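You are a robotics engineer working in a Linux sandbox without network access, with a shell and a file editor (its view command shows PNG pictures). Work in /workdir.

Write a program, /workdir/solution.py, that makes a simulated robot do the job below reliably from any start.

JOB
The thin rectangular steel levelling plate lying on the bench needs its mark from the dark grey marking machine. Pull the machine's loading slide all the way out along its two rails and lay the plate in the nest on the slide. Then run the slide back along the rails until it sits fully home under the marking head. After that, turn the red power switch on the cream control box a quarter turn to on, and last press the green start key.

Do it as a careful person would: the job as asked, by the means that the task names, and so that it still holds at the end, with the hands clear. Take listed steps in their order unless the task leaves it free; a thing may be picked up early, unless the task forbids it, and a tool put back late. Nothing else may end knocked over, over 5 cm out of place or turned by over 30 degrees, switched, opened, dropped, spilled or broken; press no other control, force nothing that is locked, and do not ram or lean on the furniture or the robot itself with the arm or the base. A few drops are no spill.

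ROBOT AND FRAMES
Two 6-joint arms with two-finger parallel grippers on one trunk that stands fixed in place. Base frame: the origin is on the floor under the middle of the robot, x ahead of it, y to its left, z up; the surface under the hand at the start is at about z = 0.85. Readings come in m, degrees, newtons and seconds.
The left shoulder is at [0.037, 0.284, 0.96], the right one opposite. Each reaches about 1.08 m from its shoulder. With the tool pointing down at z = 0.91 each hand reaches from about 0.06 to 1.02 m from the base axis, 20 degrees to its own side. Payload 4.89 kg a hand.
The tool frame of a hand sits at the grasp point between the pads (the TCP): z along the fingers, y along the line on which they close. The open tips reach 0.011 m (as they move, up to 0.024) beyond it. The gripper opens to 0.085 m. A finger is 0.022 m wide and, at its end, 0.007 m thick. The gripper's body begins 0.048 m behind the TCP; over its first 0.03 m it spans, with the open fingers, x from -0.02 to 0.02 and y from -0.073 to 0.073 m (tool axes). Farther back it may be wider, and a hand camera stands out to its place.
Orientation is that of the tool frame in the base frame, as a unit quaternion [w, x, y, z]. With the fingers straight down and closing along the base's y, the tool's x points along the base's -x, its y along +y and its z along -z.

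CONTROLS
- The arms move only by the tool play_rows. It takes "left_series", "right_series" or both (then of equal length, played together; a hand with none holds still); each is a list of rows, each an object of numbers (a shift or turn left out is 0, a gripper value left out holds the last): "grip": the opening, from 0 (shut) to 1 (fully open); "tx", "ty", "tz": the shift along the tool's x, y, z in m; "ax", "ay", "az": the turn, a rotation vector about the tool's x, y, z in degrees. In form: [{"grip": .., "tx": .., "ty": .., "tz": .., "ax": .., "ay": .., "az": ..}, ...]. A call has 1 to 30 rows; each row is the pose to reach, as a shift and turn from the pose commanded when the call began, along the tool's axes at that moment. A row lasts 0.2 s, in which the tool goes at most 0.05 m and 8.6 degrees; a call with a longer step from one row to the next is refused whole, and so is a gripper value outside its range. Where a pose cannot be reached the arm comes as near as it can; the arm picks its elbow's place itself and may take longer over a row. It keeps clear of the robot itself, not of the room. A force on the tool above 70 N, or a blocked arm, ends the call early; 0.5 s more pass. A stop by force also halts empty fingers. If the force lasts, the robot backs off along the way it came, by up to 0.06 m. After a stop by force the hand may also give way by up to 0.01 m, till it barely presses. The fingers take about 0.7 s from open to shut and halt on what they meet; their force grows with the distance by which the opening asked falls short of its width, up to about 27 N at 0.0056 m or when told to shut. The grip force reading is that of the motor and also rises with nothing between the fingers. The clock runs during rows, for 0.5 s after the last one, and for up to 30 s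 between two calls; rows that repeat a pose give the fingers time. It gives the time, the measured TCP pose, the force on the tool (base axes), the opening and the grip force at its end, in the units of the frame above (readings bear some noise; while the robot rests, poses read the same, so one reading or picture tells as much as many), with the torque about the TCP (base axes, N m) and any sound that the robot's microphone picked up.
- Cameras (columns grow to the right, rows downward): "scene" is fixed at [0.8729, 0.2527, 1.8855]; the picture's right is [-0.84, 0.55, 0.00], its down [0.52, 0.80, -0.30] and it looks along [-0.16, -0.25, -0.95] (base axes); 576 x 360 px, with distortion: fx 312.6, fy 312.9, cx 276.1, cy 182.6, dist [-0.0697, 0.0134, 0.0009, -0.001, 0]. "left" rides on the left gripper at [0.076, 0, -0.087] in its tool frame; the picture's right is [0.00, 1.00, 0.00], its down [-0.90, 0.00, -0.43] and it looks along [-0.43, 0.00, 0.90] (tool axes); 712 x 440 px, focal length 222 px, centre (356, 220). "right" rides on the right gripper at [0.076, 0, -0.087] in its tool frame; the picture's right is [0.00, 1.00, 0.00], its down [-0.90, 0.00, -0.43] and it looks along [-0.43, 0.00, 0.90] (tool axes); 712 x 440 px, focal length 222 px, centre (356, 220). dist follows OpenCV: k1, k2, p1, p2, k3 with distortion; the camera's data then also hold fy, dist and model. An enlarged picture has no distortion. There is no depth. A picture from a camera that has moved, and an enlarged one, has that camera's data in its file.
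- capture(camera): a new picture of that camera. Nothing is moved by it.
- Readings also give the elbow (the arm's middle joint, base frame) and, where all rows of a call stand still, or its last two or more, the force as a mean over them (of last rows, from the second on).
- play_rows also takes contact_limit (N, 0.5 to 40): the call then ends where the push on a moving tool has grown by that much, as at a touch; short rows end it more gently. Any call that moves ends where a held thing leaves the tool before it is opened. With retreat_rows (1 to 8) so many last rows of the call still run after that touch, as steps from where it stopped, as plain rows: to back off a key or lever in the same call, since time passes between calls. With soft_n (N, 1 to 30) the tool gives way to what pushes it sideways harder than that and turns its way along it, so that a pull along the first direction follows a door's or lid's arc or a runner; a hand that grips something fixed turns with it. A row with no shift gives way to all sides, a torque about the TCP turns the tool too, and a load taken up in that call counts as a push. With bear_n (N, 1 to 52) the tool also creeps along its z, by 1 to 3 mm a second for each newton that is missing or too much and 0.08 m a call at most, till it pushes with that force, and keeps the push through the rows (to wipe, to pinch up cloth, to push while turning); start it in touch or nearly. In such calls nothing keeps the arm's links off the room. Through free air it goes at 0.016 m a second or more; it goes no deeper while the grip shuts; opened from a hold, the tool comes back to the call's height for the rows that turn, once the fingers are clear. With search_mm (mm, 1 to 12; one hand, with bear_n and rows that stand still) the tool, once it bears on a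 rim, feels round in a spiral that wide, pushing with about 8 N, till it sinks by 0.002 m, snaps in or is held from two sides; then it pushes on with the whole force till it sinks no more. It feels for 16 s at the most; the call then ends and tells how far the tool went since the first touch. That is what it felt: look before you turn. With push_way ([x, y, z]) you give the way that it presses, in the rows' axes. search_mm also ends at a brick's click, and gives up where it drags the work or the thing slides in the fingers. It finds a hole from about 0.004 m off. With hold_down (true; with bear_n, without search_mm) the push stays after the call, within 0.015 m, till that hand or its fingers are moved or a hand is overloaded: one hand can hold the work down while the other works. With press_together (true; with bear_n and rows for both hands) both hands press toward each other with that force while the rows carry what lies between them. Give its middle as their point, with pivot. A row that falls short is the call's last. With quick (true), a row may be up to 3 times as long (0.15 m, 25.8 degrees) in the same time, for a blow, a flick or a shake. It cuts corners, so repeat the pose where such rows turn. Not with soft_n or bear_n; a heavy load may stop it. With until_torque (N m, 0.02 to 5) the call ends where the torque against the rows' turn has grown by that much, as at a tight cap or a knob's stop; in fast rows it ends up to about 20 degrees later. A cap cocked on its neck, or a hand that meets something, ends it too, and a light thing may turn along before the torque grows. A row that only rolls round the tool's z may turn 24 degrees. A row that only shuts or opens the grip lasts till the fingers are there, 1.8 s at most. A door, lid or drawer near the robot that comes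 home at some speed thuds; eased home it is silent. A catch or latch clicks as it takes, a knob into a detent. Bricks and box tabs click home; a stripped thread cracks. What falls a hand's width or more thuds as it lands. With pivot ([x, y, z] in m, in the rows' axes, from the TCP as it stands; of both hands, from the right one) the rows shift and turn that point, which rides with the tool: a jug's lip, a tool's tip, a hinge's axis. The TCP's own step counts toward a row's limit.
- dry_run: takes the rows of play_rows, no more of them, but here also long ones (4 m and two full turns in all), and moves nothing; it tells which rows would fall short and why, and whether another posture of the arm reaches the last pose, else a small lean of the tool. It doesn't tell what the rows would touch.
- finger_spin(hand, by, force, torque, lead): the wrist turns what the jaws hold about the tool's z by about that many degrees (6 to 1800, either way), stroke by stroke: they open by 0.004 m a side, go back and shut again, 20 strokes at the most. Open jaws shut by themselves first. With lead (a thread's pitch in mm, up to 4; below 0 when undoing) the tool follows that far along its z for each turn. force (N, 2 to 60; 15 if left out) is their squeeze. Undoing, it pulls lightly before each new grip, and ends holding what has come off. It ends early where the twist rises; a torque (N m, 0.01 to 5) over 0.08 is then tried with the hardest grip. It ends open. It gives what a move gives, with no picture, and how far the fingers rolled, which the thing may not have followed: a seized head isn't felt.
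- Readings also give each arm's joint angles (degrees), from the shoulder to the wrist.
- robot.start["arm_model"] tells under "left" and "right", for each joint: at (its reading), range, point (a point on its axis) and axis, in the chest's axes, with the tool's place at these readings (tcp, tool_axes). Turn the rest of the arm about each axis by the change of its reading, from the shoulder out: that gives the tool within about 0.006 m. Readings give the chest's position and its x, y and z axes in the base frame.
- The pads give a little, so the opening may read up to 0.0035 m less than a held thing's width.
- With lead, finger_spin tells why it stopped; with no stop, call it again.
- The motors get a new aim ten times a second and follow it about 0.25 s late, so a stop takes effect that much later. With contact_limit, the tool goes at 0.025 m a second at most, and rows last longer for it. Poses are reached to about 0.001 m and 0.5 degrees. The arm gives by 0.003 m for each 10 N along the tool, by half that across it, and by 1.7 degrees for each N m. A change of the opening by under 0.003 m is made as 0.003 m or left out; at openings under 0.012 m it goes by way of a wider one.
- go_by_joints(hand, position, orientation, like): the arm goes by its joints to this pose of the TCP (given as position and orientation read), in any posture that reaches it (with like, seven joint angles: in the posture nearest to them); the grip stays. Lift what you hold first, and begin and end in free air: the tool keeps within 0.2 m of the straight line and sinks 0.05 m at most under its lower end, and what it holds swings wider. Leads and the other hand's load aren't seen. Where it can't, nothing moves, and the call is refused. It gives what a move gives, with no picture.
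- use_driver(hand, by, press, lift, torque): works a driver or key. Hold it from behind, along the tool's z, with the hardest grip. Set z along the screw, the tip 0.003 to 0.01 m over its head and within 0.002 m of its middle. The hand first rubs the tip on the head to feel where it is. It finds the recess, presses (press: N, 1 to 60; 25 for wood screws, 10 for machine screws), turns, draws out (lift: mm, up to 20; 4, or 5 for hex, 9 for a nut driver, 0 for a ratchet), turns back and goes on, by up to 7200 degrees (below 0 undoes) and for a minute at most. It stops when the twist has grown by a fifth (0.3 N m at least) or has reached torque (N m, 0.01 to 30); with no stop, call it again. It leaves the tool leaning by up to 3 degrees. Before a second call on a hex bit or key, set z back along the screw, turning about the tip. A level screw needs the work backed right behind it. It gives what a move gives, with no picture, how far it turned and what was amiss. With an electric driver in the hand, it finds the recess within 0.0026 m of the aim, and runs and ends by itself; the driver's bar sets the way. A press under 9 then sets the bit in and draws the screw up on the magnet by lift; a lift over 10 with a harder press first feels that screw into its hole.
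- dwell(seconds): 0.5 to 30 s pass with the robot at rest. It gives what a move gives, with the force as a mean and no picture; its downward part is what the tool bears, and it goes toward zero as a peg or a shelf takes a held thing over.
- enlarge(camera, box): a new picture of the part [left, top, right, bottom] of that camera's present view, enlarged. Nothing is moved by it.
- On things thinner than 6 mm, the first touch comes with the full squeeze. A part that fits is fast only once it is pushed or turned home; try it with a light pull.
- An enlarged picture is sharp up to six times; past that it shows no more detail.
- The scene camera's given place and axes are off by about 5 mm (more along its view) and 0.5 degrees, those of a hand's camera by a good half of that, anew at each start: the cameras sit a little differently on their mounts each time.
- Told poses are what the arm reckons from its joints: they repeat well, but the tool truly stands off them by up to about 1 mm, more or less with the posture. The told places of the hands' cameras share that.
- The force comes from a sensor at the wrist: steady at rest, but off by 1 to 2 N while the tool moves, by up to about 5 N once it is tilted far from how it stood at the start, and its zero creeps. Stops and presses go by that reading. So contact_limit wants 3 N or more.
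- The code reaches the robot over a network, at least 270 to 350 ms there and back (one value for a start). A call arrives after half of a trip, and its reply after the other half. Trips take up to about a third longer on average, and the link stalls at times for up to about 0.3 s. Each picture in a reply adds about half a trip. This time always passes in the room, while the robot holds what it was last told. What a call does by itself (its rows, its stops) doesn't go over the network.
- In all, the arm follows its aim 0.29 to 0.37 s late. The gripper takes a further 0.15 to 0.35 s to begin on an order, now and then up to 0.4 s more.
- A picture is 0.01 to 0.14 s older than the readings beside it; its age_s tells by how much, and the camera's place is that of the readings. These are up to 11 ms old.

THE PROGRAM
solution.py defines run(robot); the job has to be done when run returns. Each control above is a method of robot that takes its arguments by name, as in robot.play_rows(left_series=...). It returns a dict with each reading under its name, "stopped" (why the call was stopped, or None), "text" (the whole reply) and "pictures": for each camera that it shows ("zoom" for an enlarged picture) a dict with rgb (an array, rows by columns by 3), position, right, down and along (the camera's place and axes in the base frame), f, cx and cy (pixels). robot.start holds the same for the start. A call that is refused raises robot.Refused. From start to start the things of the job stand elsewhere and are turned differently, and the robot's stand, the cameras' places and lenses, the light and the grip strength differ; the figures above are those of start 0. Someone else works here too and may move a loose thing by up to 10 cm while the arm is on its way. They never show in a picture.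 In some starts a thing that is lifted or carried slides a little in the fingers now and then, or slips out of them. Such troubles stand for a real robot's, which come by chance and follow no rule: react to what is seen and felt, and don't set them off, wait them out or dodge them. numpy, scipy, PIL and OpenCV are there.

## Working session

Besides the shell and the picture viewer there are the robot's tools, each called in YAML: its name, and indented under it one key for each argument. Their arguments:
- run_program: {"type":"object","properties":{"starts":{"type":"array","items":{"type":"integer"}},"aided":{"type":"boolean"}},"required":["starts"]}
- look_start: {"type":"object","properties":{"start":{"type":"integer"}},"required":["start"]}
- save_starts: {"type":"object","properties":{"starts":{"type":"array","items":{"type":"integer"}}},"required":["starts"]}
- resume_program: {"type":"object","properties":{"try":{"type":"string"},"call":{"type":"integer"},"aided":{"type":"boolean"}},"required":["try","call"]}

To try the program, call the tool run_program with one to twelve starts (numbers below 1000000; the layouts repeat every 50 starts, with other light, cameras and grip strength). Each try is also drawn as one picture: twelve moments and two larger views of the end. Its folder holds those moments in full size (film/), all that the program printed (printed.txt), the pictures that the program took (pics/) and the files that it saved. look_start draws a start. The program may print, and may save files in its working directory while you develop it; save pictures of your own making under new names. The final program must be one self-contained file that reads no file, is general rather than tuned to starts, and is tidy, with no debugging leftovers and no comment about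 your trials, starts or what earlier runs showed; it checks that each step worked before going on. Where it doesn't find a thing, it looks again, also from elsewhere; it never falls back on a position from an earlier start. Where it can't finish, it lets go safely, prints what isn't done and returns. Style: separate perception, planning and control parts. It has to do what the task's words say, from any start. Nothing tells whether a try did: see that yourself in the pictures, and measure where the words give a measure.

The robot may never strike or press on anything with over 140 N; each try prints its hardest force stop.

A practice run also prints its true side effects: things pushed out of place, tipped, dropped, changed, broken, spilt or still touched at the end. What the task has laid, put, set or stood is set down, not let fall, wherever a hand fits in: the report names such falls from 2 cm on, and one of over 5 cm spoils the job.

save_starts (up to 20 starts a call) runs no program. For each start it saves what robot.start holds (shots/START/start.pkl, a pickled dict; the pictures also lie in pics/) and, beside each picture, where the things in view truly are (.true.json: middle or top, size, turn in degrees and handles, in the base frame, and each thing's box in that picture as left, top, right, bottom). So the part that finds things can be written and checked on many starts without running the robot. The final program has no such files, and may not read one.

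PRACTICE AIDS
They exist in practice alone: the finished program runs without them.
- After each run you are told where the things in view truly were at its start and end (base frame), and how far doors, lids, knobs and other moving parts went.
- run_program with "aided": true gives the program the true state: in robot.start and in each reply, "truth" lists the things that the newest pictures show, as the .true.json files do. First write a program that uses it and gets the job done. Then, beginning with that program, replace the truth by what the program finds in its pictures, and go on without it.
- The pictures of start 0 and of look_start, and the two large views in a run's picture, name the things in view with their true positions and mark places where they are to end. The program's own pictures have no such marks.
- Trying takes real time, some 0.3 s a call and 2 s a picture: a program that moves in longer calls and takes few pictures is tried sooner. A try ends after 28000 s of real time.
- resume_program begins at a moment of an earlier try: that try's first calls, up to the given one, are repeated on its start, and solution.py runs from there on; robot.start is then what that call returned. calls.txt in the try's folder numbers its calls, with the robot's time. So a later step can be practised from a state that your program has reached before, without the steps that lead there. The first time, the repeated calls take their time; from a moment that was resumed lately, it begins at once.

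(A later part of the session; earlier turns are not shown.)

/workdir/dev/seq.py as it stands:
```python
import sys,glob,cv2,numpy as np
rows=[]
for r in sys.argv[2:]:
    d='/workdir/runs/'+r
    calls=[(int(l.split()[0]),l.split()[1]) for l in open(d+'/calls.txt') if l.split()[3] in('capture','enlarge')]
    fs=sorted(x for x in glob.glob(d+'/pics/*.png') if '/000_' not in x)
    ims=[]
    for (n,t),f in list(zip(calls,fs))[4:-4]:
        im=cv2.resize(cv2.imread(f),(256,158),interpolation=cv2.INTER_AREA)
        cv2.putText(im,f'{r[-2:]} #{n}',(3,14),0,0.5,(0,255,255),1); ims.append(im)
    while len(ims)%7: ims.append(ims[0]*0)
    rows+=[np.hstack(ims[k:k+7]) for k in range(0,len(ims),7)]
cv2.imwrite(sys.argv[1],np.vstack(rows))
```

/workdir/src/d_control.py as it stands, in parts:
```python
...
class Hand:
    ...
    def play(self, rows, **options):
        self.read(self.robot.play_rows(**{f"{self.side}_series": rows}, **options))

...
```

run_program:
  starts: [49,2049,3131,4233,5338,6440,7545,8647,9702,10811,11917,12024]

```text
start 49: the program ran to its end; ended at 173 s after 83 calls; force stops 0; side effects: none; picture: runs/030_start49/film.png
truly, at the start (base frame, m): dot-peen marker loading slide middle [0.906, -0.029, 0.894], slid to 0.0 (shut 0.0, open 0.17); one hundred by fifty millimetre levelling plate middle [0.818, 0.224, 0.851], turned 28.0 degrees; dot-peen marker marking nest top [0.912, -0.035, 0.9], turned -135.0 degrees; dot-peen marker power switch middle [0.719, -0.111, 0.916], turned to 0.0 degrees (shut 0.0, open 90.0); dot-peen marker start key middle [0.624, -0.214, 0.92], slid to -0.0 (shut 0.0, open 0.005); dot-peen marker text dial middle [0.669, -0.16, 0.916], turned to -0.0 degrees (shut 0.0, open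 90.0); mushroomed electrode middle [0.954, 0.416, 0.88], turned -135.0 degrees; dot-peen marker stylus middle [0.912, -0.035, 1.046], slid to 0.0 (shut 0.0, open 0.047); mushroomed electrode middle [1.01, 0.473, 0.88], turned -135.0 degrees
truly, at the end (base frame, m): dot-peen marker loading slide middle [0.906, -0.029, 0.894], slid to 0.0 (shut 0.0, open 0.17); one hundred by fifty millimetre levelling plate middle [0.91, -0.033, 0.903], turned 45.0 degrees; dot-peen marker marking nest top [0.912, -0.035, 0.9], turned -135.0 degrees; dot-peen marker power switch middle [0.719, -0.111, 0.916], turned to 90.0 degrees (shut 0.0, open 90.0); dot-peen marker start key middle [0.624, -0.214, 0.92], slid to -0.0 (shut 0.0, open 0.005)
truly, parts that move: dot-peen marker loading slide slides from 0 (shut) to 170 (open) mm: 0 at the start, 0 to 170 on the way, 0 at the end; dot-peen marker power switch turns from 0 (shut) to 90 (open) degrees: 0 at the start, 0 to 90 on the way, 90 at the end; dot-peen marker start key slides from 0 (shut) to 5 (open) mm: -0 at the start, -0 to 4.5 on the way, -0 at the end; dot-peen marker text dial turns from 0 (shut) to 90 (open) degrees: -0 at the start, -0 to -0 on the way, -0 at the end; dot-peen marker stylus slides from 0 (shut) to 47 (open) mm: 0 at the start, 0 to 0 on the way, 0 at the end; caps drawer slides from 0 (shut) to 464 (open) mm: 0 at the start, 0 to 0 on the way, 0 at the end; bushes drawer slides from 0 (shut) to 464 (open) mm: 0 at the start, 0 to 0 on the way, 0 at the end
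The plate is loaded, the power is on and the start key has been pressed.

start 2049: the program ran to its end; ended at 290 s after 151 calls; force stops 0; side effects: none; picture: runs/030_start2049/film.png
truly, at the start (base frame, m): dot-peen marker loading slide middle [0.906, -0.029, 0.894], slid to 0.0 (shut 0.0, open 0.17); one hundred by fifty millimetre levelling plate middle [0.818, 0.224, 0.851], turned 28.0 degrees; dot-peen marker marking nest top [0.912, -0.035, 0.9], turned -135.0 degrees; dot-peen marker power switch middle [0.719, -0.111, 0.916], turned to 0.0 degrees (shut 0.0, open 90.0); dot-peen marker start key middle [0.624, -0.214, 0.92], slid to -0.0 (shut 0.0, open 0.005); dot-peen marker text dial middle [0.669, -0.16, 0.916], turned to -0.0 degrees (shut 0.0, open 90.0); dot-peen marker stylus middle [0.912, -0.035, 1.046], slid to 0.0 (shut 0.0, open 0.047)
truly, at the end (base frame, m): dot-peen marker loading slide middle [0.906, -0.029, 0.894], slid to 0.0 (shut 0.0, open 0.17); one hundred by fifty millimetre levelling plate middle [0.911, -0.033, 0.903], turned 45.0 degrees; dot-peen marker marking nest top [0.912, -0.035, 0.9], turned -135.0 degrees; dot-peen marker power switch middle [0.719, -0.111, 0.916], turned to 90.0 degrees (shut 0.0, open 90.0); dot-peen marker start key middle [0.624, -0.214, 0.92], slid to -0.0 (shut 0.0, open 0.005)
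truly, parts that move: dot-peen marker loading slide slides from 0 (shut) to 170 (open) mm: 0 at the start, 0 to 170 on the way, 0 at the end; dot-peen marker power switch turns from 0 (shut) to 90 (open) degrees: 0 at the start, 0 to 90 on the way, 90 at the end; dot-peen marker start key slides from 0 (shut) to 5 (open) mm: -0 at the start, -0 to 4.5 on the way, -0 at the end; dot-peen marker text dial turns from 0 (shut) to 90 (open) degrees: -0 at the start, -0 to -0 on the way, -0 at the end; dot-peen marker stylus slides from 0 (shut) to 47 (open) mm: 0 at the start, 0 to 45.6 on the way, 45.6 at the end; caps drawer slides from 0 (shut) to 464 (open) mm: 0 at the start, 0 to 0 on the way, 0 at the end; bushes drawer slides from 0 (shut) to 464 (open) mm: 0 at the start, 0 to 0 on the way, 0 at the end
The plate is loaded, the power is on and the start key has been pressed.

start 3131: the program ran to its end; ended at 174 s after 85 calls; force stops 0; side effects: none; picture: runs/030_start3131/film.png
truly, at the start (base frame, m): dot-peen marker loading slide middle [0.871, -0.065, 0.894], slid to 0.0 (shut 0.0, open 0.17); one hundred by fifty millimetre levelling plate middle [0.577, 0.165, 0.851], turned 21.0 degrees; dot-peen marker marking nest top [0.877, -0.071, 0.9], turned -135.0 degrees; dot-peen marker power switch middle [0.684, -0.146, 0.916], turned to 0.0 degrees (shut 0.0, open 90.0); dot-peen marker start key middle [0.589, -0.25, 0.92], slid to -0.0 (shut 0.0, open 0.005); dot-peen marker text dial middle [0.634, -0.196, 0.916], turned to -0.0 degrees (shut 0.0, open 90.0); mushroomed electrode middle [0.825, 0.288, 0.88], turned -135.0 degrees
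truly, at the end (base frame, m): dot-peen marker loading slide middle [0.871, -0.065, 0.894], slid to 0.0 (shut 0.0, open 0.17); one hundred by fifty millimetre levelling plate middle [0.875, -0.069, 0.903], turned 45.0 degrees; dot-peen marker marking nest top [0.877, -0.071, 0.9], turned -135.0 degrees; dot-peen marker power switch middle [0.684, -0.146, 0.916], turned to 90.0 degrees (shut 0.0, open 90.0); dot-peen marker start key middle [0.589, -0.25, 0.92], slid to -0.0 (shut 0.0, open 0.005); dot-peen marker text dial middle [0.634, -0.196, 0.916], turned to -0.0 degrees (shut 0.0, open 90.0)
truly, parts that move: dot-peen marker loading slide slides from 0 (shut) to 170 (open) mm: 0 at the start, 0 to 170 on the way, 0 at the end; dot-peen marker power switch turns from 0 (shut) to 90 (open) degrees: 0 at the start, 0 to 90 on the way, 90 at the end; dot-peen marker start key slides from 0 (shut) to 5 (open) mm: -0 at the start, -0 to 4.1 on the way, -0 at the end; dot-peen marker text dial turns from 0 (shut) to 90 (open) degrees: -0 at the start, -0 to -0 on the way, -0 at the end; caps drawer slides from 0 (shut) to 464 (open) mm: 0 at the start, 0 to 0 on the way, 0 at the end; dot-peen marker stylus slides from 0 (shut) to 47 (open) mm: 0 at the start, 0 to 0 on the way, 0 at the end; bushes drawer slides from 0 (shut) to 464 (open) mm: 0 at the start, 0 to 0 on the way, 0 at the end
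The plate is loaded, the power is on and the start key has been pressed.

start 4233: the program ran to its end; ended at 190 s after 94 calls; force stops 0; side effects: none; picture: runs/030_start4233/film.png
truly, at the start (base frame, m): dot-peen marker loading slide middle [0.906, -0.1, 0.894], slid to 0.0 (shut 0.0, open 0.17); one hundred by fifty millimetre levelling plate middle [0.991, 0.523, 0.851], turned 60.0 degrees; dot-peen marker marking nest top [0.912, -0.106, 0.9], turned -135.0 degrees; dot-peen marker power switch middle [0.719, -0.182, 0.916], turned to 0.0 degrees (shut 0.0, open 90.0); dot-peen marker start key middle [0.624, -0.285, 0.92], slid to -0.0 (shut 0.0, open 0.005); dot-peen marker text dial middle [0.669, -0.231, 0.916], turned to -0.0 degrees (shut 0.0, open 90.0)
truly, at the end (base frame, m): dot-peen marker loading slide middle [0.906, -0.1, 0.894], slid to 0.0 (shut 0.0, open 0.17); one hundred by fifty millimetre levelling plate middle [0.91, -0.105, 0.903], turned 45.0 degrees; dot-peen marker marking nest top [0.912, -0.106, 0.9], turned -135.0 degrees; dot-peen marker power switch middle [0.719, -0.182, 0.916], turned to 90.0 degrees (shut 0.0, open 90.0); dot-peen marker start key middle [0.624, -0.285, 0.92], slid to -0.0 (shut 0.0, open 0.005); dot-peen marker text dial middle [0.669, -0.231, 0.916], turned to -0.0 degrees (shut 0.0, open 90.0)
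truly, parts that move: dot-peen marker loading slide slides from 0 (shut) to 170 (open) mm: 0 at the start, 0 to 170 on the way, 0 at the end; dot-peen marker power switch turns from 0 (shut) to 90 (open) degrees: 0 at the start, 0 to 90 on the way, 90 at the end; dot-peen marker start key slides from 0 (shut) to 5 (open) mm: -0 at the start, -0 to 4.6 on the way, -0 at the end; dot-peen marker text dial turns from 0 (shut) to 90 (open) degrees: -0 at the start, -0 to -0 on the way, -0 at the end; caps drawer slides from 0 (shut) to 464 (open) mm: 0 at the start, 0 to 0 on the way, 0 at the end; bushes drawer slides from 0 (shut) to 464 (open) mm: 0 at the start, 0 to 0 on the way, 0 at the end; dot-peen marker stylus slides from 0 (shut) to 47 (open) mm: 0 at the start, 0 to 0 on the way, 0 at the end; tip dresser power switch turns from 0 (shut) to 90 (open) degrees: 0 at the start, 0 to 0 on the way, 0 at the end
The plate is loaded, the power is on and the start key has been pressed.

start 5338: the program ran to its end; ended at 177 s after 84 calls; force stops 0; side effects: none; picture: runs/030_start5338/film.png
truly, at the start (base frame, m): dot-peen marker loading slide middle [0.871, -0.065, 0.894], slid to 0.0 (shut 0.0, open 0.17); one hundred by fifty millimetre levelling plate middle [0.626, 0.018, 0.851], turned -36.0 degrees; dot-peen marker marking nest top [0.877, -0.071, 0.9], turned -135.0 degrees; dot-peen marker power switch middle [0.684, -0.146, 0.916], turned to 0.0 degrees (shut 0.0, open 90.0); dot-peen marker start key middle [0.589, -0.25, 0.92], slid to -0.0 (shut 0.0, open 0.005); dot-peen marker text dial middle [0.634, -0.196, 0.916], turned to -0.0 degrees (shut 0.0, open 90.0); dot-peen marker stylus middle [0.877, -0.071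, 1.046], slid to 0.0 (shut 0.0, open 0.047); mushroomed electrode middle [0.896, 0.358, 0.88], turned -135.0 degrees
truly, at the end (base frame, m): dot-peen marker loading slide middle [0.871, -0.065, 0.894], slid to 0.0 (shut 0.0, open 0.17); one hundred by fifty millimetre levelling plate middle [0.874, -0.069, 0.903], turned 45.0 degrees; dot-peen marker marking nest top [0.877, -0.071, 0.9], turned -135.0 degrees; dot-peen marker power switch middle [0.684, -0.146, 0.916], turned to 90.0 degrees (shut 0.0, open 90.0); dot-peen marker start key middle [0.589, -0.25, 0.92], slid to -0.0 (shut 0.0, open 0.005); dot-peen marker text dial middle [0.634, -0.196, 0.916], turned to -0.0 degrees (shut 0.0, open 90.0)
truly, parts that move: dot-peen marker loading slide slides from 0 (shut) to 170 (open) mm: 0 at the start, 0 to 170 on the way, 0 at the end; dot-peen marker power switch turns from 0 (shut) to 90 (open) degrees: 0 at the start, 0 to 90 on the way, 90 at the end; dot-peen marker start key slides from 0 (shut) to 5 (open) mm: -0 at the start, -0 to 4.4 on the way, -0 at the end; dot-peen marker text dial turns from 0 (shut) to 90 (open) degrees: -0 at the start, -0 to -0 on the way, -0 at the end; dot-peen marker stylus slides from 0 (shut) to 47 (open) mm: 0 at the start, 0 to 45.6 on the way, 0.3 at the end; caps drawer slides from 0 (shut) to 464 (open) mm: 0 at the start, 0 to 0 on the way, 0 at the end; bushes drawer slides from 0 (shut) to 464 (open) mm: 0 at the start, 0 to 0 on the way, 0 at the end
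The plate is loaded, the power is on and the start key has been pressed.

start 6440: the program ran to its end; ended at 182 s after 86 calls; force stops 0; side effects: none; picture: runs/030_start6440/film.png
truly, at the start (base frame, m): dot-peen marker loading slide middle [0.871, -0.065, 0.894], slid to 0.0 (shut 0.0, open 0.17); one hundred by fifty millimetre levelling plate middle [0.827, 0.32, 0.851], turned -1.0 degrees; dot-peen marker marking nest top [0.877, -0.071, 0.9], turned -135.0 degrees; dot-peen marker power switch middle [0.684, -0.146, 0.916], turned to 0.0 degrees (shut 0.0, open 90.0); dot-peen marker start key middle [0.589, -0.25, 0.92], slid to -0.0 (shut 0.0, open 0.005); dot-peen marker text dial middle [0.634, -0.196, 0.916], turned to -0.0 degrees (shut 0.0, open 90.0); dot-peen marker stylus middle [0.877, -0.071, 1.046], slid to 0.0 (shut 0.0, open 0.047)
truly, at the end (base frame, m): dot-peen marker loading slide middle [0.871, -0.065, 0.894], slid to 0.0 (shut 0.0, open 0.17); one hundred by fifty millimetre levelling plate middle [0.875, -0.069, 0.903], turned 45.0 degrees; dot-peen marker marking nest top [0.877, -0.071, 0.9], turned -135.0 degrees; dot-peen marker power switch middle [0.684, -0.146, 0.916], turned to 90.0 degrees (shut 0.0, open 90.0); dot-peen marker start key middle [0.589, -0.25, 0.92], slid to -0.0 (shut 0.0, open 0.005); dot-peen marker text dial middle [0.634, -0.196, 0.916], turned to -0.0 degrees (shut 0.0, open 90.0)
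truly, parts that move: dot-peen marker loading slide slides from 0 (shut) to 170 (open) mm: 0 at the start, 0 to 170 on the way, 0 at the end; dot-peen marker power switch turns from 0 (shut) to 90 (open) degrees: 0 at the start, 0 to 90 on the way, 90 at the end; dot-peen marker start key slides from 0 (shut) to 5 (open) mm: -0 at the start, -0 to 5 on the way, -0 at the end; dot-peen marker text dial turns from 0 (shut) to 90 (open) degrees: -0 at the start, -0 to -0 on the way, -0 at the end; dot-peen marker stylus slides from 0 (shut) to 47 (open) mm: 0 at the start, 0 to 45.6 on the way, 0.3 at the end; caps drawer slides from 0 (shut) to 464 (open) mm: 0 at the start, 0 to 0 on the way, 0 at the end; bushes drawer slides from 0 (shut) to 464 (open) mm: 0 at the start, 0 to 0 on the way, 0 at the end; tip dresser power switch turns from 0 (shut) to 90 (open) degrees: 0 at the start, 0 to 0 on the way, 0 at the end
The plate is loaded, the power is on and the start key has been pressed.

start 7545: the program ran to its end; ended at 170 s after 85 calls; force stops 0; side effects: none; picture: runs/030_start7545/film.png
truly, at the start (base frame, m): dot-peen marker loading slide middle [0.871, -0.065, 0.894], slid to 0.0 (shut 0.0, open 0.17); one hundred by fifty millimetre levelling plate middle [0.773, 0.183, 0.851], turned 68.0 degrees; dot-peen marker marking nest top [0.877, -0.071, 0.9], turned -135.0 degrees; dot-peen marker power switch middle [0.684, -0.146, 0.916], turned to 0.0 degrees (shut 0.0, open 90.0); dot-peen marker start key middle [0.589, -0.25, 0.92], slid to -0.0 (shut 0.0, open 0.005); dot-peen marker text dial middle [0.634, -0.196, 0.916], turned to -0.0 degrees (shut 0.0, open 90.0); dot-peen marker stylus middle [0.877, -0.071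, 1.046], slid to 0.0 (shut 0.0, open 0.047); mushroomed electrode middle [0.851, 0.313, 0.88], turned -135.0 degrees
truly, at the end (base frame, m): dot-peen marker loading slide middle [0.871, -0.065, 0.894], slid to 0.0 (shut 0.0, open 0.17); one hundred by fifty millimetre levelling plate middle [0.875, -0.068, 0.903], turned 45.0 degrees; dot-peen marker marking nest top [0.877, -0.071, 0.9], turned -135.0 degrees; dot-peen marker power switch middle [0.684, -0.146, 0.916], turned to 90.0 degrees (shut 0.0, open 90.0); dot-peen marker start key middle [0.589, -0.25, 0.92], slid to -0.0 (shut 0.0, open 0.005); dot-peen marker text dial middle [0.634, -0.196, 0.916], turned to -0.0 degrees (shut 0.0, open 90.0)
truly, parts that move: dot-peen marker loading slide slides from 0 (shut) to 170 (open) mm: 0 at the start, 0 to 170 on the way, 0 at the end; dot-peen marker power switch turns from 0 (shut) to 90 (open) degrees: 0 at the start, 0 to 90 on the way, 90 at the end; dot-peen marker start key slides from 0 (shut) to 5 (open) mm: -0 at the start, -0 to 4.1 on the way, -0 at the end; dot-peen marker text dial turns from 0 (shut) to 90 (open) degrees: -0 at the start, -0 to -0 on the way, -0 at the end; dot-peen marker stylus slides from 0 (shut) to 47 (open) mm: 0 at the start, 0 to 0 on the way, 0 at the end; caps drawer slides from 0 (shut) to 464 (open) mm: 0 at the start, 0 to 0 on the way, 0 at the end; bushes drawer slides from 0 (shut) to 464 (open) mm: 0 at the start, 0 to 0 on the way, 0 at the end
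The plate is loaded, the power is on and the start key has been pressed.

start 8647: the program ran to its end; ended at 189 s after 95 calls; force stops 0; side effects: none; picture: runs/030_start8647/film.png
truly, at the start (base frame, m): dot-peen marker loading slide middle [0.871, -0.065, 0.894], slid to 0.0 (shut 0.0, open 0.17); one hundred by fifty millimetre levelling plate middle [0.972, 0.477, 0.851], turned 118.0 degrees; dot-peen marker marking nest top [0.877, -0.071, 0.9], turned -135.0 degrees; dot-peen marker power switch middle [0.684, -0.146, 0.916], turned to 0.0 degrees (shut 0.0, open 90.0); dot-peen marker start key middle [0.589, -0.25, 0.92], slid to -0.0 (shut 0.0, open 0.005); dot-peen marker text dial middle [0.634, -0.196, 0.916], turned to -0.0 degrees (shut 0.0, open 90.0); dot-peen marker stylus middle [0.877, -0.071, 1.046], slid to 0.0 (shut 0.0, open 0.047)
truly, at the end (base frame, m): dot-peen marker loading slide middle [0.871, -0.065, 0.894], slid to 0.0 (shut 0.0, open 0.17); one hundred by fifty millimetre levelling plate middle [0.875, -0.069, 0.903], turned 45.0 degrees; dot-peen marker marking nest top [0.877, -0.071, 0.9], turned -135.0 degrees; dot-peen marker power switch middle [0.684, -0.146, 0.916], turned to 90.0 degrees (shut 0.0, open 90.0); dot-peen marker start key middle [0.589, -0.25, 0.92], slid to -0.0 (shut 0.0, open 0.005); dot-peen marker text dial middle [0.634, -0.196, 0.916], turned to -0.0 degrees (shut 0.0, open 90.0)
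truly, parts that move: dot-peen marker loading slide slides from 0 (shut) to 170 (open) mm: 0 at the start, 0 to 170 on the way, 0 at the end; dot-peen marker power switch turns from 0 (shut) to 90 (open) degrees: 0 at the start, 0 to 90 on the way, 90 at the end; dot-peen marker start key slides from 0 (shut) to 5 (open) mm: -0 at the start, -0 to 4.1 on the way, -0 at the end; dot-peen marker text dial turns from 0 (shut) to 90 (open) degrees: -0 at the start, -0 to -0 on the way, -0 at the end; dot-peen marker stylus slides from 0 (shut) to 47 (open) mm: 0 at the start, 0 to 0 on the way, 0 at the end; caps drawer slides from 0 (shut) to 464 (open) mm: 0 at the start, 0 to 0 on the way, 0 at the end; bushes drawer slides from 0 (shut) to 464 (open) mm: 0 at the start, 0 to 0 on the way, 0 at the end; tip dresser power switch turns from 0 (shut) to 90 (open) degrees: 0 at the start, 0 to 0 on the way, 0 at the end
The plate is loaded, the power is on and the start key has been pressed.

start 9702: the program ran to its end; ended at 168 s after 85 calls; force stops 0; side effects: none; picture: runs/030_start9702/film.png
truly, at the start (base frame, m): dot-peen marker loading slide middle [0.871, -0.065, 0.894], slid to 0.0 (shut 0.0, open 0.17); one hundred by fifty millimetre levelling plate middle [0.544, 0.123, 0.851], turned 19.0 degrees; dot-peen marker marking nest top [0.877, -0.071, 0.9], turned -135.0 degrees; dot-peen marker power switch middle [0.684, -0.146, 0.916], turned to 0.0 degrees (shut 0.0, open 90.0); dot-peen marker start key middle [0.589, -0.25, 0.92], slid to -0.0 (shut 0.0, open 0.005); dot-peen marker text dial middle [0.634, -0.196, 0.916], turned to -0.0 degrees (shut 0.0, open 90.0); dot-peen marker stylus middle [0.877, -0.071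, 1.046], slid to 0.0 (shut 0.0, open 0.047)
truly, at the end (base frame, m): dot-peen marker loading slide middle [0.871, -0.065, 0.894], slid to 0.0 (shut 0.0, open 0.17); one hundred by fifty millimetre levelling plate middle [0.875, -0.068, 0.903], turned 45.0 degrees; dot-peen marker marking nest top [0.877, -0.071, 0.9], turned -135.0 degrees; dot-peen marker power switch middle [0.684, -0.146, 0.916], turned to 90.0 degrees (shut 0.0, open 90.0); dot-peen marker start key middle [0.589, -0.25, 0.92], slid to -0.0 (shut 0.0, open 0.005); dot-peen marker text dial middle [0.634, -0.196, 0.916], turned to -0.0 degrees (shut 0.0, open 90.0)
truly, parts that move: dot-peen marker loading slide slides from 0 (shut) to 170 (open) mm: 0 at the start, 0 to 170 on the way, 0 at the end; dot-peen marker power switch turns from 0 (shut) to 90 (open) degrees: 0 at the start, 0 to 90 on the way, 90 at the end; dot-peen marker start key slides from 0 (shut) to 5 (open) mm: -0 at the start, -0 to 4.4 on the way, -0 at the end; dot-peen marker text dial turns from 0 (shut) to 90 (open) degrees: -0 at the start, -0 to -0 on the way, -0 at the end; dot-peen marker stylus slides from 0 (shut) to 47 (open) mm: 0 at the start, 0 to 0 on the way, 0 at the end; caps drawer slides from 0 (shut) to 464 (open) mm: 0 at the start, 0 to 0 on the way, 0 at the end; bushes drawer slides from 0 (shut) to 464 (open) mm: 0 at the start, 0 to 0 on the way, 0 at the end
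The plate is loaded, the power is on and the start key has been pressed.

start 10811: the program ran to its end; ended at 307 s after 148 calls; force stops 0; side effects: none; picture: runs/030_start10811/film.png
truly, at the start (base frame, m): dot-peen marker loading slide middle [0.871, -0.065, 0.894], slid to 0.0 (shut 0.0, open 0.17); one hundred by fifty millimetre levelling plate middle [0.969, 0.459, 0.851], turned -151.0 degrees; dot-peen marker marking nest top [0.877, -0.071, 0.9], turned -135.0 degrees; dot-peen marker power switch middle [0.684, -0.146, 0.916], turned to 0.0 degrees (shut 0.0, open 90.0); dot-peen marker start key middle [0.589, -0.25, 0.92], slid to -0.0 (shut 0.0, open 0.005); dot-peen marker text dial middle [0.634, -0.196, 0.916], turned to -0.0 degrees (shut 0.0, open 90.0); dot-peen marker stylus middle [0.877, -0.071, 1.046], slid to 0.0 (shut 0.0, open 0.047)
truly, at the end (base frame, m): dot-peen marker loading slide middle [0.871, -0.065, 0.894], slid to 0.0 (shut 0.0, open 0.17); one hundred by fifty millimetre levelling plate middle [0.875, -0.068, 0.903], turned -135.0 degrees; dot-peen marker marking nest top [0.877, -0.071, 0.9], turned -135.0 degrees; dot-peen marker power switch middle [0.684, -0.146, 0.916], turned to 90.0 degrees (shut 0.0, open 90.0); dot-peen marker start key middle [0.589, -0.25, 0.92], slid to -0.0 (shut 0.0, open 0.005); dot-peen marker text dial middle [0.634, -0.196, 0.916], turned to -0.0 degrees (shut 0.0, open 90.0)
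truly, parts that move: dot-peen marker loading slide slides from 0 (shut) to 170 (open) mm: 0 at the start, 0 to 170 on the way, 0 at the end; dot-peen marker power switch turns from 0 (shut) to 90 (open) degrees: 0 at the start, 0 to 90 on the way, 90 at the end; dot-peen marker start key slides from 0 (shut) to 5 (open) mm: -0 at the start, -0 to 4.4 on the way, -0 at the end; dot-peen marker text dial turns from 0 (shut) to 90 (open) degrees: -0 at the start, -0 to -0 on the way, -0 at the end; dot-peen marker stylus slides from 0 (shut) to 47 (open) mm: 0 at the start, 0 to 45.6 on the way, 0.3 at the end; caps drawer slides from 0 (shut) to 464 (open) mm: 0 at the start, 0 to 0 on the way, 0 at the end; bushes drawer slides from 0 (shut) to 464 (open) mm: 0 at the start, 0 to 0 on the way, 0 at the end; tip dresser power switch turns from 0 (shut) to 90 (open) degrees: 0 at the start, 0 to 0 on the way, 0 at the end
The plate is loaded, the power is on and the start key has been pressed.

start 11917: the program ran to its end; ended at 181 s after 85 calls; force stops 0; side effects: none; picture: runs/030_start11917/film.png
truly, at the start (base frame, m): dot-peen marker loading slide middle [0.871, -0.065, 0.894], slid to 0.0 (shut 0.0, open 0.17); one hundred by fifty millimetre levelling plate middle [0.571, 0.087, 0.851], turned 146.0 degrees; dot-peen marker marking nest top [0.877, -0.071, 0.9], turned -135.0 degrees; dot-peen marker power switch middle [0.684, -0.146, 0.916], turned to 0.0 degrees (shut 0.0, open 90.0); dot-peen marker start key middle [0.589, -0.25, 0.92], slid to -0.0 (shut 0.0, open 0.005); dot-peen marker text dial middle [0.634, -0.196, 0.916], turned to -0.0 degrees (shut 0.0, open 90.0); dot-peen marker stylus middle [0.877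, -0.071, 1.046], slid to 0.0 (shut 0.0, open 0.047)
truly, at the end (base frame, m): dot-peen marker loading slide middle [0.871, -0.065, 0.894], slid to 0.0 (shut 0.0, open 0.17); one hundred by fifty millimetre levelling plate middle [0.874, -0.07, 0.903], turned -135.0 degrees; dot-peen marker marking nest top [0.877, -0.071, 0.9], turned -135.0 degrees; dot-peen marker power switch middle [0.684, -0.146, 0.916], turned to 90.0 degrees (shut 0.0, open 90.0); dot-peen marker start key middle [0.589, -0.25, 0.92], slid to -0.0 (shut 0.0, open 0.005); dot-peen marker text dial middle [0.634, -0.196, 0.916], turned to -0.0 degrees (shut 0.0, open 90.0)
truly, parts that move: dot-peen marker loading slide slides from 0 (shut) to 170 (open) mm: 0 at the start, 0 to 170 on the way, 0 at the end; dot-peen marker power switch turns from 0 (shut) to 90 (open) degrees: 0 at the start, 0 to 90 on the way, 90 at the end; dot-peen marker start key slides from 0 (shut) to 5 (open) mm: -0 at the start, -0 to 4.5 on the way, -0 at the end; dot-peen marker text dial turns from 0 (shut) to 90 (open) degrees: -0 at the start, -0 to -0 on the way, -0 at the end; dot-peen marker stylus slides from 0 (shut) to 47 (open) mm: 0 at the start, 0 to 45.6 on the way, 0.3 at the end; caps drawer slides from 0 (shut) to 464 (open) mm: 0 at the start, 0 to 0 on the way, 0 at the end; bushes drawer slides from 0 (shut) to 464 (open) mm: 0 at the start, 0 to 0 on the way, 0 at the end
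The plate is loaded, the power is on and the start key has been pressed.

start 12024: the program ran to its end; ended at 192 s after 102 calls; force stops 0; side effects: none; picture: runs/030_start12024/film.png
truly, at the start (base frame, m): dot-peen marker loading slide middle [0.906, -0.029, 0.894], slid to 0.0 (shut 0.0, open 0.17); one hundred by fifty millimetre levelling plate middle [0.794, 0.301, 0.851], turned 64.0 degrees; dot-peen marker marking nest top [0.912, -0.035, 0.9], turned -135.0 degrees; dot-peen marker power switch middle [0.719, -0.111, 0.916], turned to 0.0 degrees (shut 0.0, open 90.0); dot-peen marker start key middle [0.624, -0.214, 0.92], slid to -0.0 (shut 0.0, open 0.005); dot-peen marker text dial middle [0.669, -0.16, 0.916], turned to -0.0 degrees (shut 0.0, open 90.0); dot-peen marker stylus middle [0.912, -0.035, 1.046], slid to 0.0 (shut 0.0, open 0.047)
truly, at the end (base frame, m): dot-peen marker loading slide middle [0.906, -0.029, 0.894], slid to 0.0 (shut 0.0, open 0.17); one hundred by fifty millimetre levelling plate middle [0.91, -0.034, 0.903], turned 45.0 degrees; dot-peen marker marking nest top [0.912, -0.035, 0.9], turned -135.0 degrees; dot-peen marker power switch middle [0.719, -0.111, 0.916], turned to 90.0 degrees (shut 0.0, open 90.0); dot-peen marker start key middle [0.624, -0.214, 0.92], slid to -0.0 (shut 0.0, open 0.005)
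truly, parts that move: dot-peen marker loading slide slides from 0 (shut) to 170 (open) mm: 0 at the start, 0 to 170 on the way, 0 at the end; dot-peen marker power switch turns from 0 (shut) to 90 (open) degrees: 0 at the start, 0 to 90 on the way, 90 at the end; dot-peen marker start key slides from 0 (shut) to 5 (open) mm: -0 at the start, -0 to 4.3 on the way, -0 at the end; dot-peen marker text dial turns from 0 (shut) to 90 (open) degrees: -0 at the start, -0 to -0 on the way, -0 at the end; dot-peen marker stylus slides from 0 (shut) to 47 (open) mm: 0 at the start, 0 to 45.6 on the way, 45.6 at the end; caps drawer slides from 0 (shut) to 464 (open) mm: 0 at the start, 0 to 0 on the way, 0 at the end; bushes drawer slides from 0 (shut) to 464 (open) mm: 0 at the start, 0 to 0 on the way, 0 at the end
The plate is loaded, the power is on and the start key has been pressed.
```

```bash
cd /workdir; for d in runs/030_start*; do echo -n "${d##*start}: "; awk '{print $4}' $d/calls.txt | sed 's/play_rows/./;s/enlarge/E/;s/capture/C/' | tr -d '\n'; echo; done; python3 dev/seq.py dev/m1.png 030_start2049 030_start12024; python3 dev/seq.py dev/m2.png 030_start10811
```

```text
10811: ....CE.E.E.C........C............E..E.....E......EC.EC.C.C.EC.EC...........E.C............E..E.....E..E......E...........E.EE............EE.........
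11917: ....CE.E.E.C............E...E.....E...E.......E...........E.EE............EE.........
12024: ....CE.E.E.C............E..E..C..E.....E.....C..E.....E..E......E...........E.EE............EE........
2049: ....CE.E.E.C............E...E..C..E.....E.....C..E.....E.....C..E.....E.....C..E.....E.....C..E.....E..E.........E...........E.EE............EE........
3131: ....CE.E.E.C............E..E.....E...E........E...........E.EE............EE.........
4233: ....CE.E.E.C........C............E..E.....E...E........E...........E.EE............EE.........
49: ....CE.E.E.C............E...E.....E..E......E............E.EE............EE........
5338: ....CE.E.E.C............E...E.....E...E......E...........E.EE............EE.........
6440: ....CE.E.E.C............E....E.....E..E........E...........E.EE............EE.........
7545: ....CE.E.E.C............E..E.....E..E.........E...........E.EE............EE.........
8647: ....CE.E.E.E.C........C............E..E.....E...E.......E...........E.EE............EE.........
9702: ....CE.E.E.C............E..E.....E..E.........E...........E.EE............EE.........
```

View /workdir/dev/m1.png

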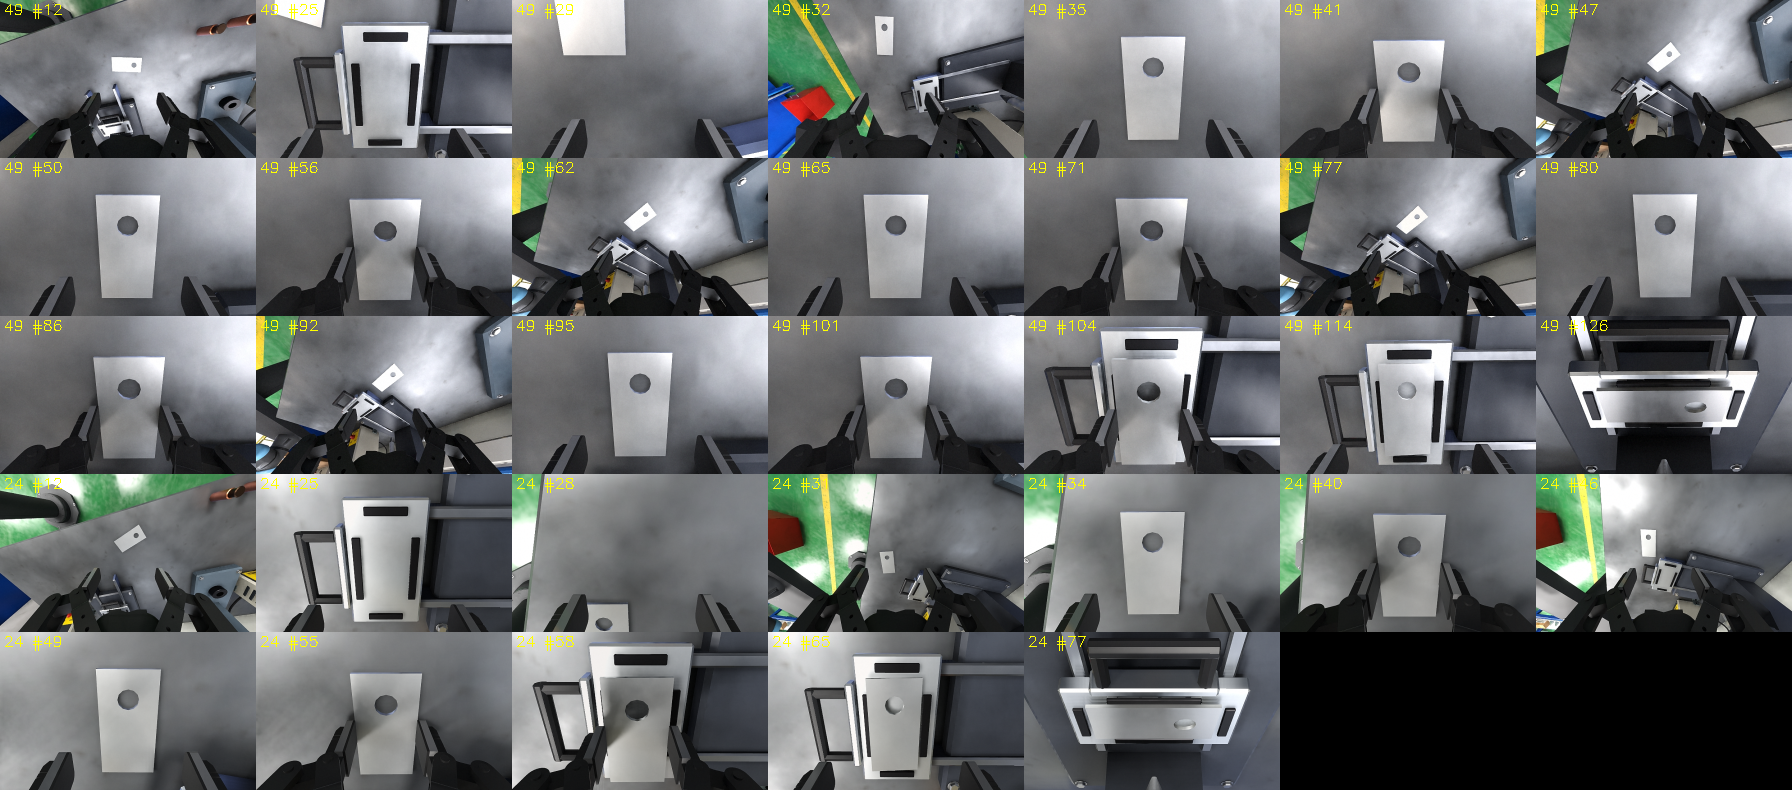

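View /workdir/dev/m2.png

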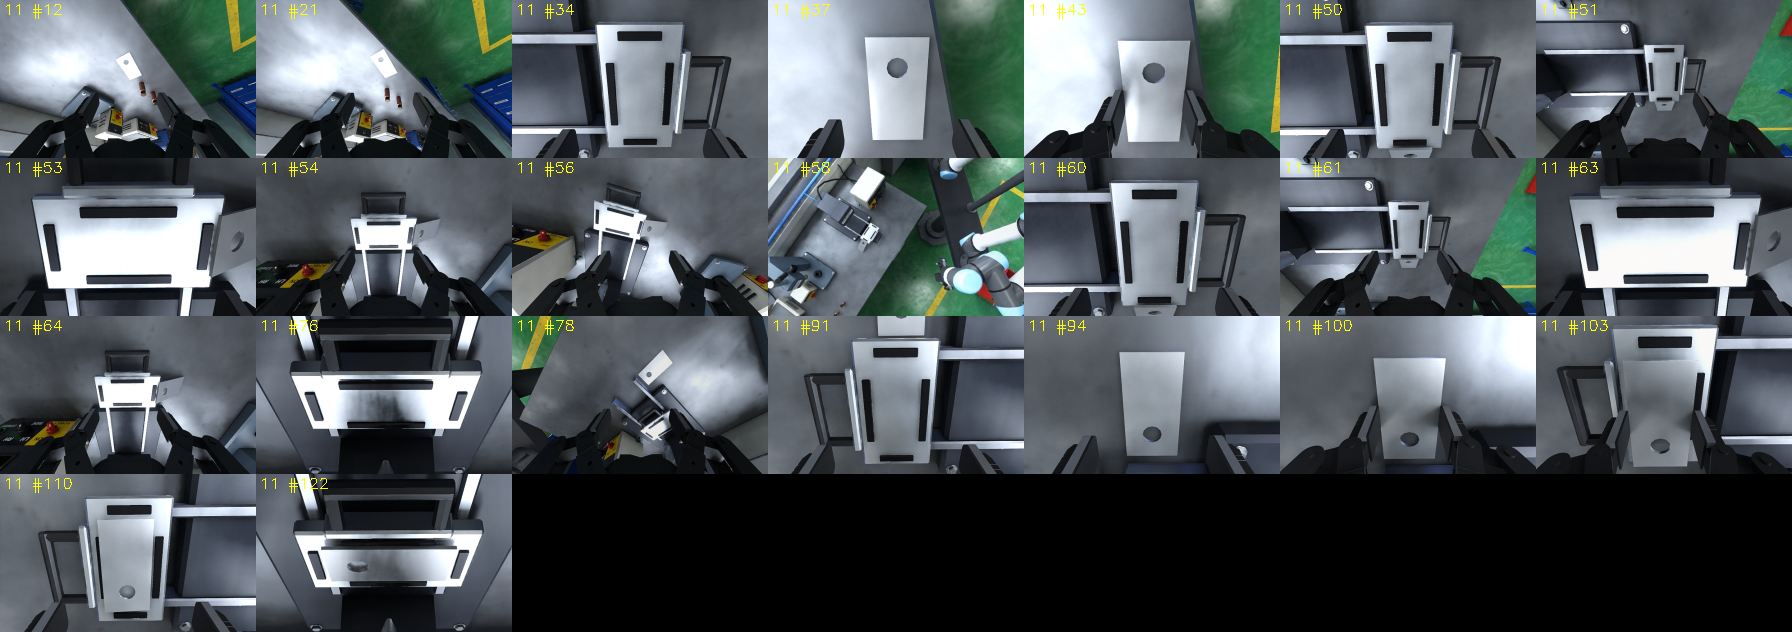

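```bash
cd /workdir; for d in runs/0*_start*; do f=$d/trace.txt; [ -f $f ] || f=$d/printed.txt; t=$(grep -oE 'tilt [0-9]+ slide \S+' $f | uniq | awk '$2>6' | tr '\n' ';'); dr=$(grep -oE 'DROP at \S{1,6}' $f); if [ -n "$t$dr" ]; then echo "$d $dr | $t | $(tail -n 2 $f | tr '\n' ' ' | cut -c1-110)"; fi; done; echo; cat runs/0*_start*/trace.txt | grep -c 'left the tool'; ls -d runs/0*_start*/trace.txt | wc -l; cat dev/footer.py
```

```text
runs/016_start24 DROP at 0.1165 |  | >withdraw t=131.1   [64] 135.5 l 17r  [641.4  55.1 370.5][44.7  0.1 -0.1] w0.0852 F[0.7, 0.1, 0.4] T[0.0, 0.1,
runs/016_start25 DROP at 0.0946 |  | >withdraw t=129.2   [64] 133.9 l 19r  [640.    2.8 370.7][45.1  0.   0.1] w0.0848 F[-0.1, 0.3, -0.1] T[-0.04, 
runs/016_start26 DROP at 0.0749 | tilt 30 slide 0.17;tilt 30 slide 0.17; | >withdraw t=156.9   [85] 161.6 l 19r  [590.1  55.1 372.2][45.  -0.5 -0. ] w0.0851 F[0.2, 0.4, -0.2] T[-0.06, 0
runs/016_start27 DROP at 0.1064 |  | >withdraw t=128.2   [65] 132.9 l 19r  [593.3   3.  369.8][44.8  0.  -0. ] w0.0853 F[0.5, 0.2, -0.1] T[-0.02, 0
runs/016_start28 DROP at 0.0788 | tilt 30 slide 0.17;tilt 30 slide 0.17; | >withdraw t=161.5   [82] 166.5 l 20r  [641.7   2.9 369.3][44.7  0.2  0.3] w0.0853 F[0.0, 0.3, -0.2] T[-0.06, 0
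runs/016_start29 DROP at 0.0863 | tilt 32 slide 0.17;tilt 32 slide 0.17; | >withdraw t=124.6   [64] 129.2 l 18r  [691.3   5.4 370.2][45.  -0.1  0. ] w0.0848 F[0.0, -0.4, -0.5] T[0.05, 0
runs/017_start25 DROP at 0.0715 | tilt 30 slide 0.17; |   [162] 336.8 l 1r  [641.4   4.8 369.2][45.2  0.1 -0.1] w0.0848 F[0.5, 0.1, -0.2] T[0.01, 0.08, 0.0]   The pla
runs/017_start26 DROP at 0.0645 | tilt 32 slide 0.17; |   [171] 341.2 l 1r  [591.3  54.5 372.2][44.7 -0.1 -0.5] w0.0851 F[0.1, -0.1, -0.2] T[0.01, 0.01, -0.01]   The 
runs/017_start27 DROP at 0.0758 | tilt 30 slide 0.17; |   [164] 333.8 l 1r  [592.2   4.3 371.5][44.9  0.  -0.2] w0.0847 F[0.6, -0.3, 0.1] T[0.07, 0.09, -0.02]   The p
runs/017_start28 DROP at 0.0659 | tilt 33 slide 0.17; |   [181] 381.4 l 1r  [640.9   3.5 369.9][45.   0.2 -0.2] w0.0847 F[0.3, 0.2, 0.3] T[-0.02, 0.05, 0.01]   The pl
runs/017_start29 DROP at 0.0685 |  |   [125] 237.2 l 1r  [690.5   4.2 372.5][45.1 -0.5 -0. ] w0.0853 F[0.0, -0.5, -1.5] T[0.08, -0.01, 0.0]   The p
runs/027_start179  | tilt 30 slide 0.17; |   [168] 325.2 l 1r  [690.    2.2 371.3][44.7  0.2 -0.2] w0.0848 F[0.3, -0.1, -0.2] T[0.03, 0.05, 0.01]   The p

29
87


# ---------------- dev tracing ----------------
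import time as _time, functools as _ft, traceback as _tb
np.set_printoptions(precision=1,suppress=True,linewidth=220)
_S={'job':None,'truth':{},'n':0,'depth':0,'clock':0}
def _rel(P):
    j=_S['job']; M=j.room.machine if j and j.room else np.eye(4)
    Q=np.linalg.inv(M)@P; e=Rotation.from_matrix(Q[:3,:3]).as_euler('ZYX',degrees=True)
    return f"{place_of(Q)*1000}{e}"
def _f(v):
    if isinstance(v,np.ndarray) and v.shape==(4,4): return _rel(v)+f" W{place_of(v)*1000} h{heading_of(v):.1f}"
    if isinstance(v,Stroke): return f"Stroke(op {v.opening} "+' '.join(_rel(p) for p in (v.poses if len(v.poses)<6 else v.poses[:2]))+")"
    if isinstance(v,View): return 'view'
    if isinstance(v,(tuple,list)): return '('+', '.join(_f(x) for x in v)+')'
    if isinstance(v,np.ndarray): return str(v*1000)
    if isinstance(v,float): return '%.4f'%v
    return str(v)
def _p(*a): print('  '*_S['depth']+' '.join(str(x) for x in a))
def _wrap(fn,name,enter=False):
    @_ft.wraps(fn)
    def w(*a,**k):
        if enter: _p(f">{name} t={_S['clock']}"); _S['depth']+=1
        t=_time.process_time()
        try: r=fn(*a,**k)
        finally:
            if enter: _S['depth']-=1
        if not enter or r is not None: _p(f"{name} -> {_f(r)}"+(f" cpu {_time.process_time()-t:.1f}" if not enter else ''))
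        return r
    return w
for _n in ('locate_nest','locate_plate','confirm_plate','locate_plate_on_slide','locate_held_plate','locate_posts','locate_panel','switch_angle','locate_key','display_is_lit','is_seated','nest_is_loaded'):
    globals()[_n]=_wrap(globals()[_n],_n)
_cm=calibrate_mount
def calibrate_mount(v,m):
    r=_cm(v,m); _p('calib',None if r is None else np.round(twist_between(np.eye(4),r)*[1e3,1e3,1e3,1,1,1],2).tolist()); return r
_fo=fit_outline
def fit_outline(view,edges,*a,**k):
    m=_fo(view,edges,*a,**k)
    if len(edges)==4 and a[1] is LYING_FLAT: _p('  confirm support',np.round(m.support,2).tolist())
    if len(edges)==14: _S.setdefault('ns',[]).append(round(float(m.support.mean()),2))
    return m
_ln=locate_nest
def locate_nest(*a,**k):
    _S['ns']=[]; r=_ln(*a,**k); _p('  nest support',_S['ns']); return r
_bp=best_plate
def best_plate(ms,*a):
    ms=list(ms); top=sorted(ms,key=lambda m:-m.support.mean())[:2]
    _p('  support',[np.round(m.support,2).tolist() for m in top]); return _bp(ms,*a)
for _n,_v in list(vars(Job).items()):
    if callable(_v) and _n not in('__init__','planner','go','begin','scene_view','places_to_look','note_posts','nest_views','assign','refine_nest','find_nest','plate_from_afar','confirm','take_viewpoint','nest_from_afar'): setattr(Job,_n,_wrap(_v,_n,True))
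class _Spy:
    def __init__(s,robot): s.r=robot; s.start=robot.start; s.Refused=robot.Refused
    def __getattr__(s,name):
        def call(**k):
            r=getattr(s.r,name)(**k); _S['n']+=1
            T={t['name']:t for t in r.get('truth',[])}
            pl=T.get('one hundred by fifty millimetre levelling plate'); sl=T.get('dot-peen marker loading slide')
            tr=(f" TRUE plate {pl['centre']} yaw {pl['yaw']} tilt {pl.get('tilt')}" if pl else '')+(f" slide {sl['now']}" if sl else '')
            if 'clock' in r:
                _S['clock']=r['clock']; n='right' if 'right_series' in k else 'left'
                q=r[n+'_orientation']; P=make_pose(r[n+'_position'],Rotation.from_quat([q[1],q[2],q[3],q[0]]).as_matrix())
                o={a:b for a,b in k.items() if 'series' not in a and a!='push_way'}
                heard=[l for l in r['text'].split('\n') if 'heard' in l or 'short' in l]
                _p(f"[{_S['n']}] {r['clock']} {n[0]} {len(k.get(n+'_series',[]))}r {o or ''} {_rel(P@turn(X,180))} w{r[n+'_grip_width']} F{r[n+'_contact_force']} T{r[n+'_ft_torque']}",heard or '',(r['stopped'] or '')[:110])
            else: _p(f"[{_S['n']}] {name} {k.get('camera')}{tr}")
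            return r
        return call
_init=Job.__init__
def _ji(s,robot): _S['job']=s; s.room=None; _init(s,robot)
Job.__init__=_ji
_run=run
def run(robot):
    import io,contextlib
    buf=io.StringIO()
    try:
        with contextlib.redirect_stdout(buf): _run(_Spy(robot))
    finally:
        t=buf.getvalue(); open('trace.txt','w').write(t)
        print(' '.join(l.strip().split()[0][1:] for l in t.split('\n') if l.strip().startswith('>') and l.strip().split()[0][1:] in ('slide_plate','pull_slide_out','pick_plate','carry_plate','lay_plate','seat_plate','push_slide_home','find_plate','read_panel','calibrate')))
        print('\n'.join(l for l in t.split('\n') if l.startswith(('Stopped','Not done','The '))))
```

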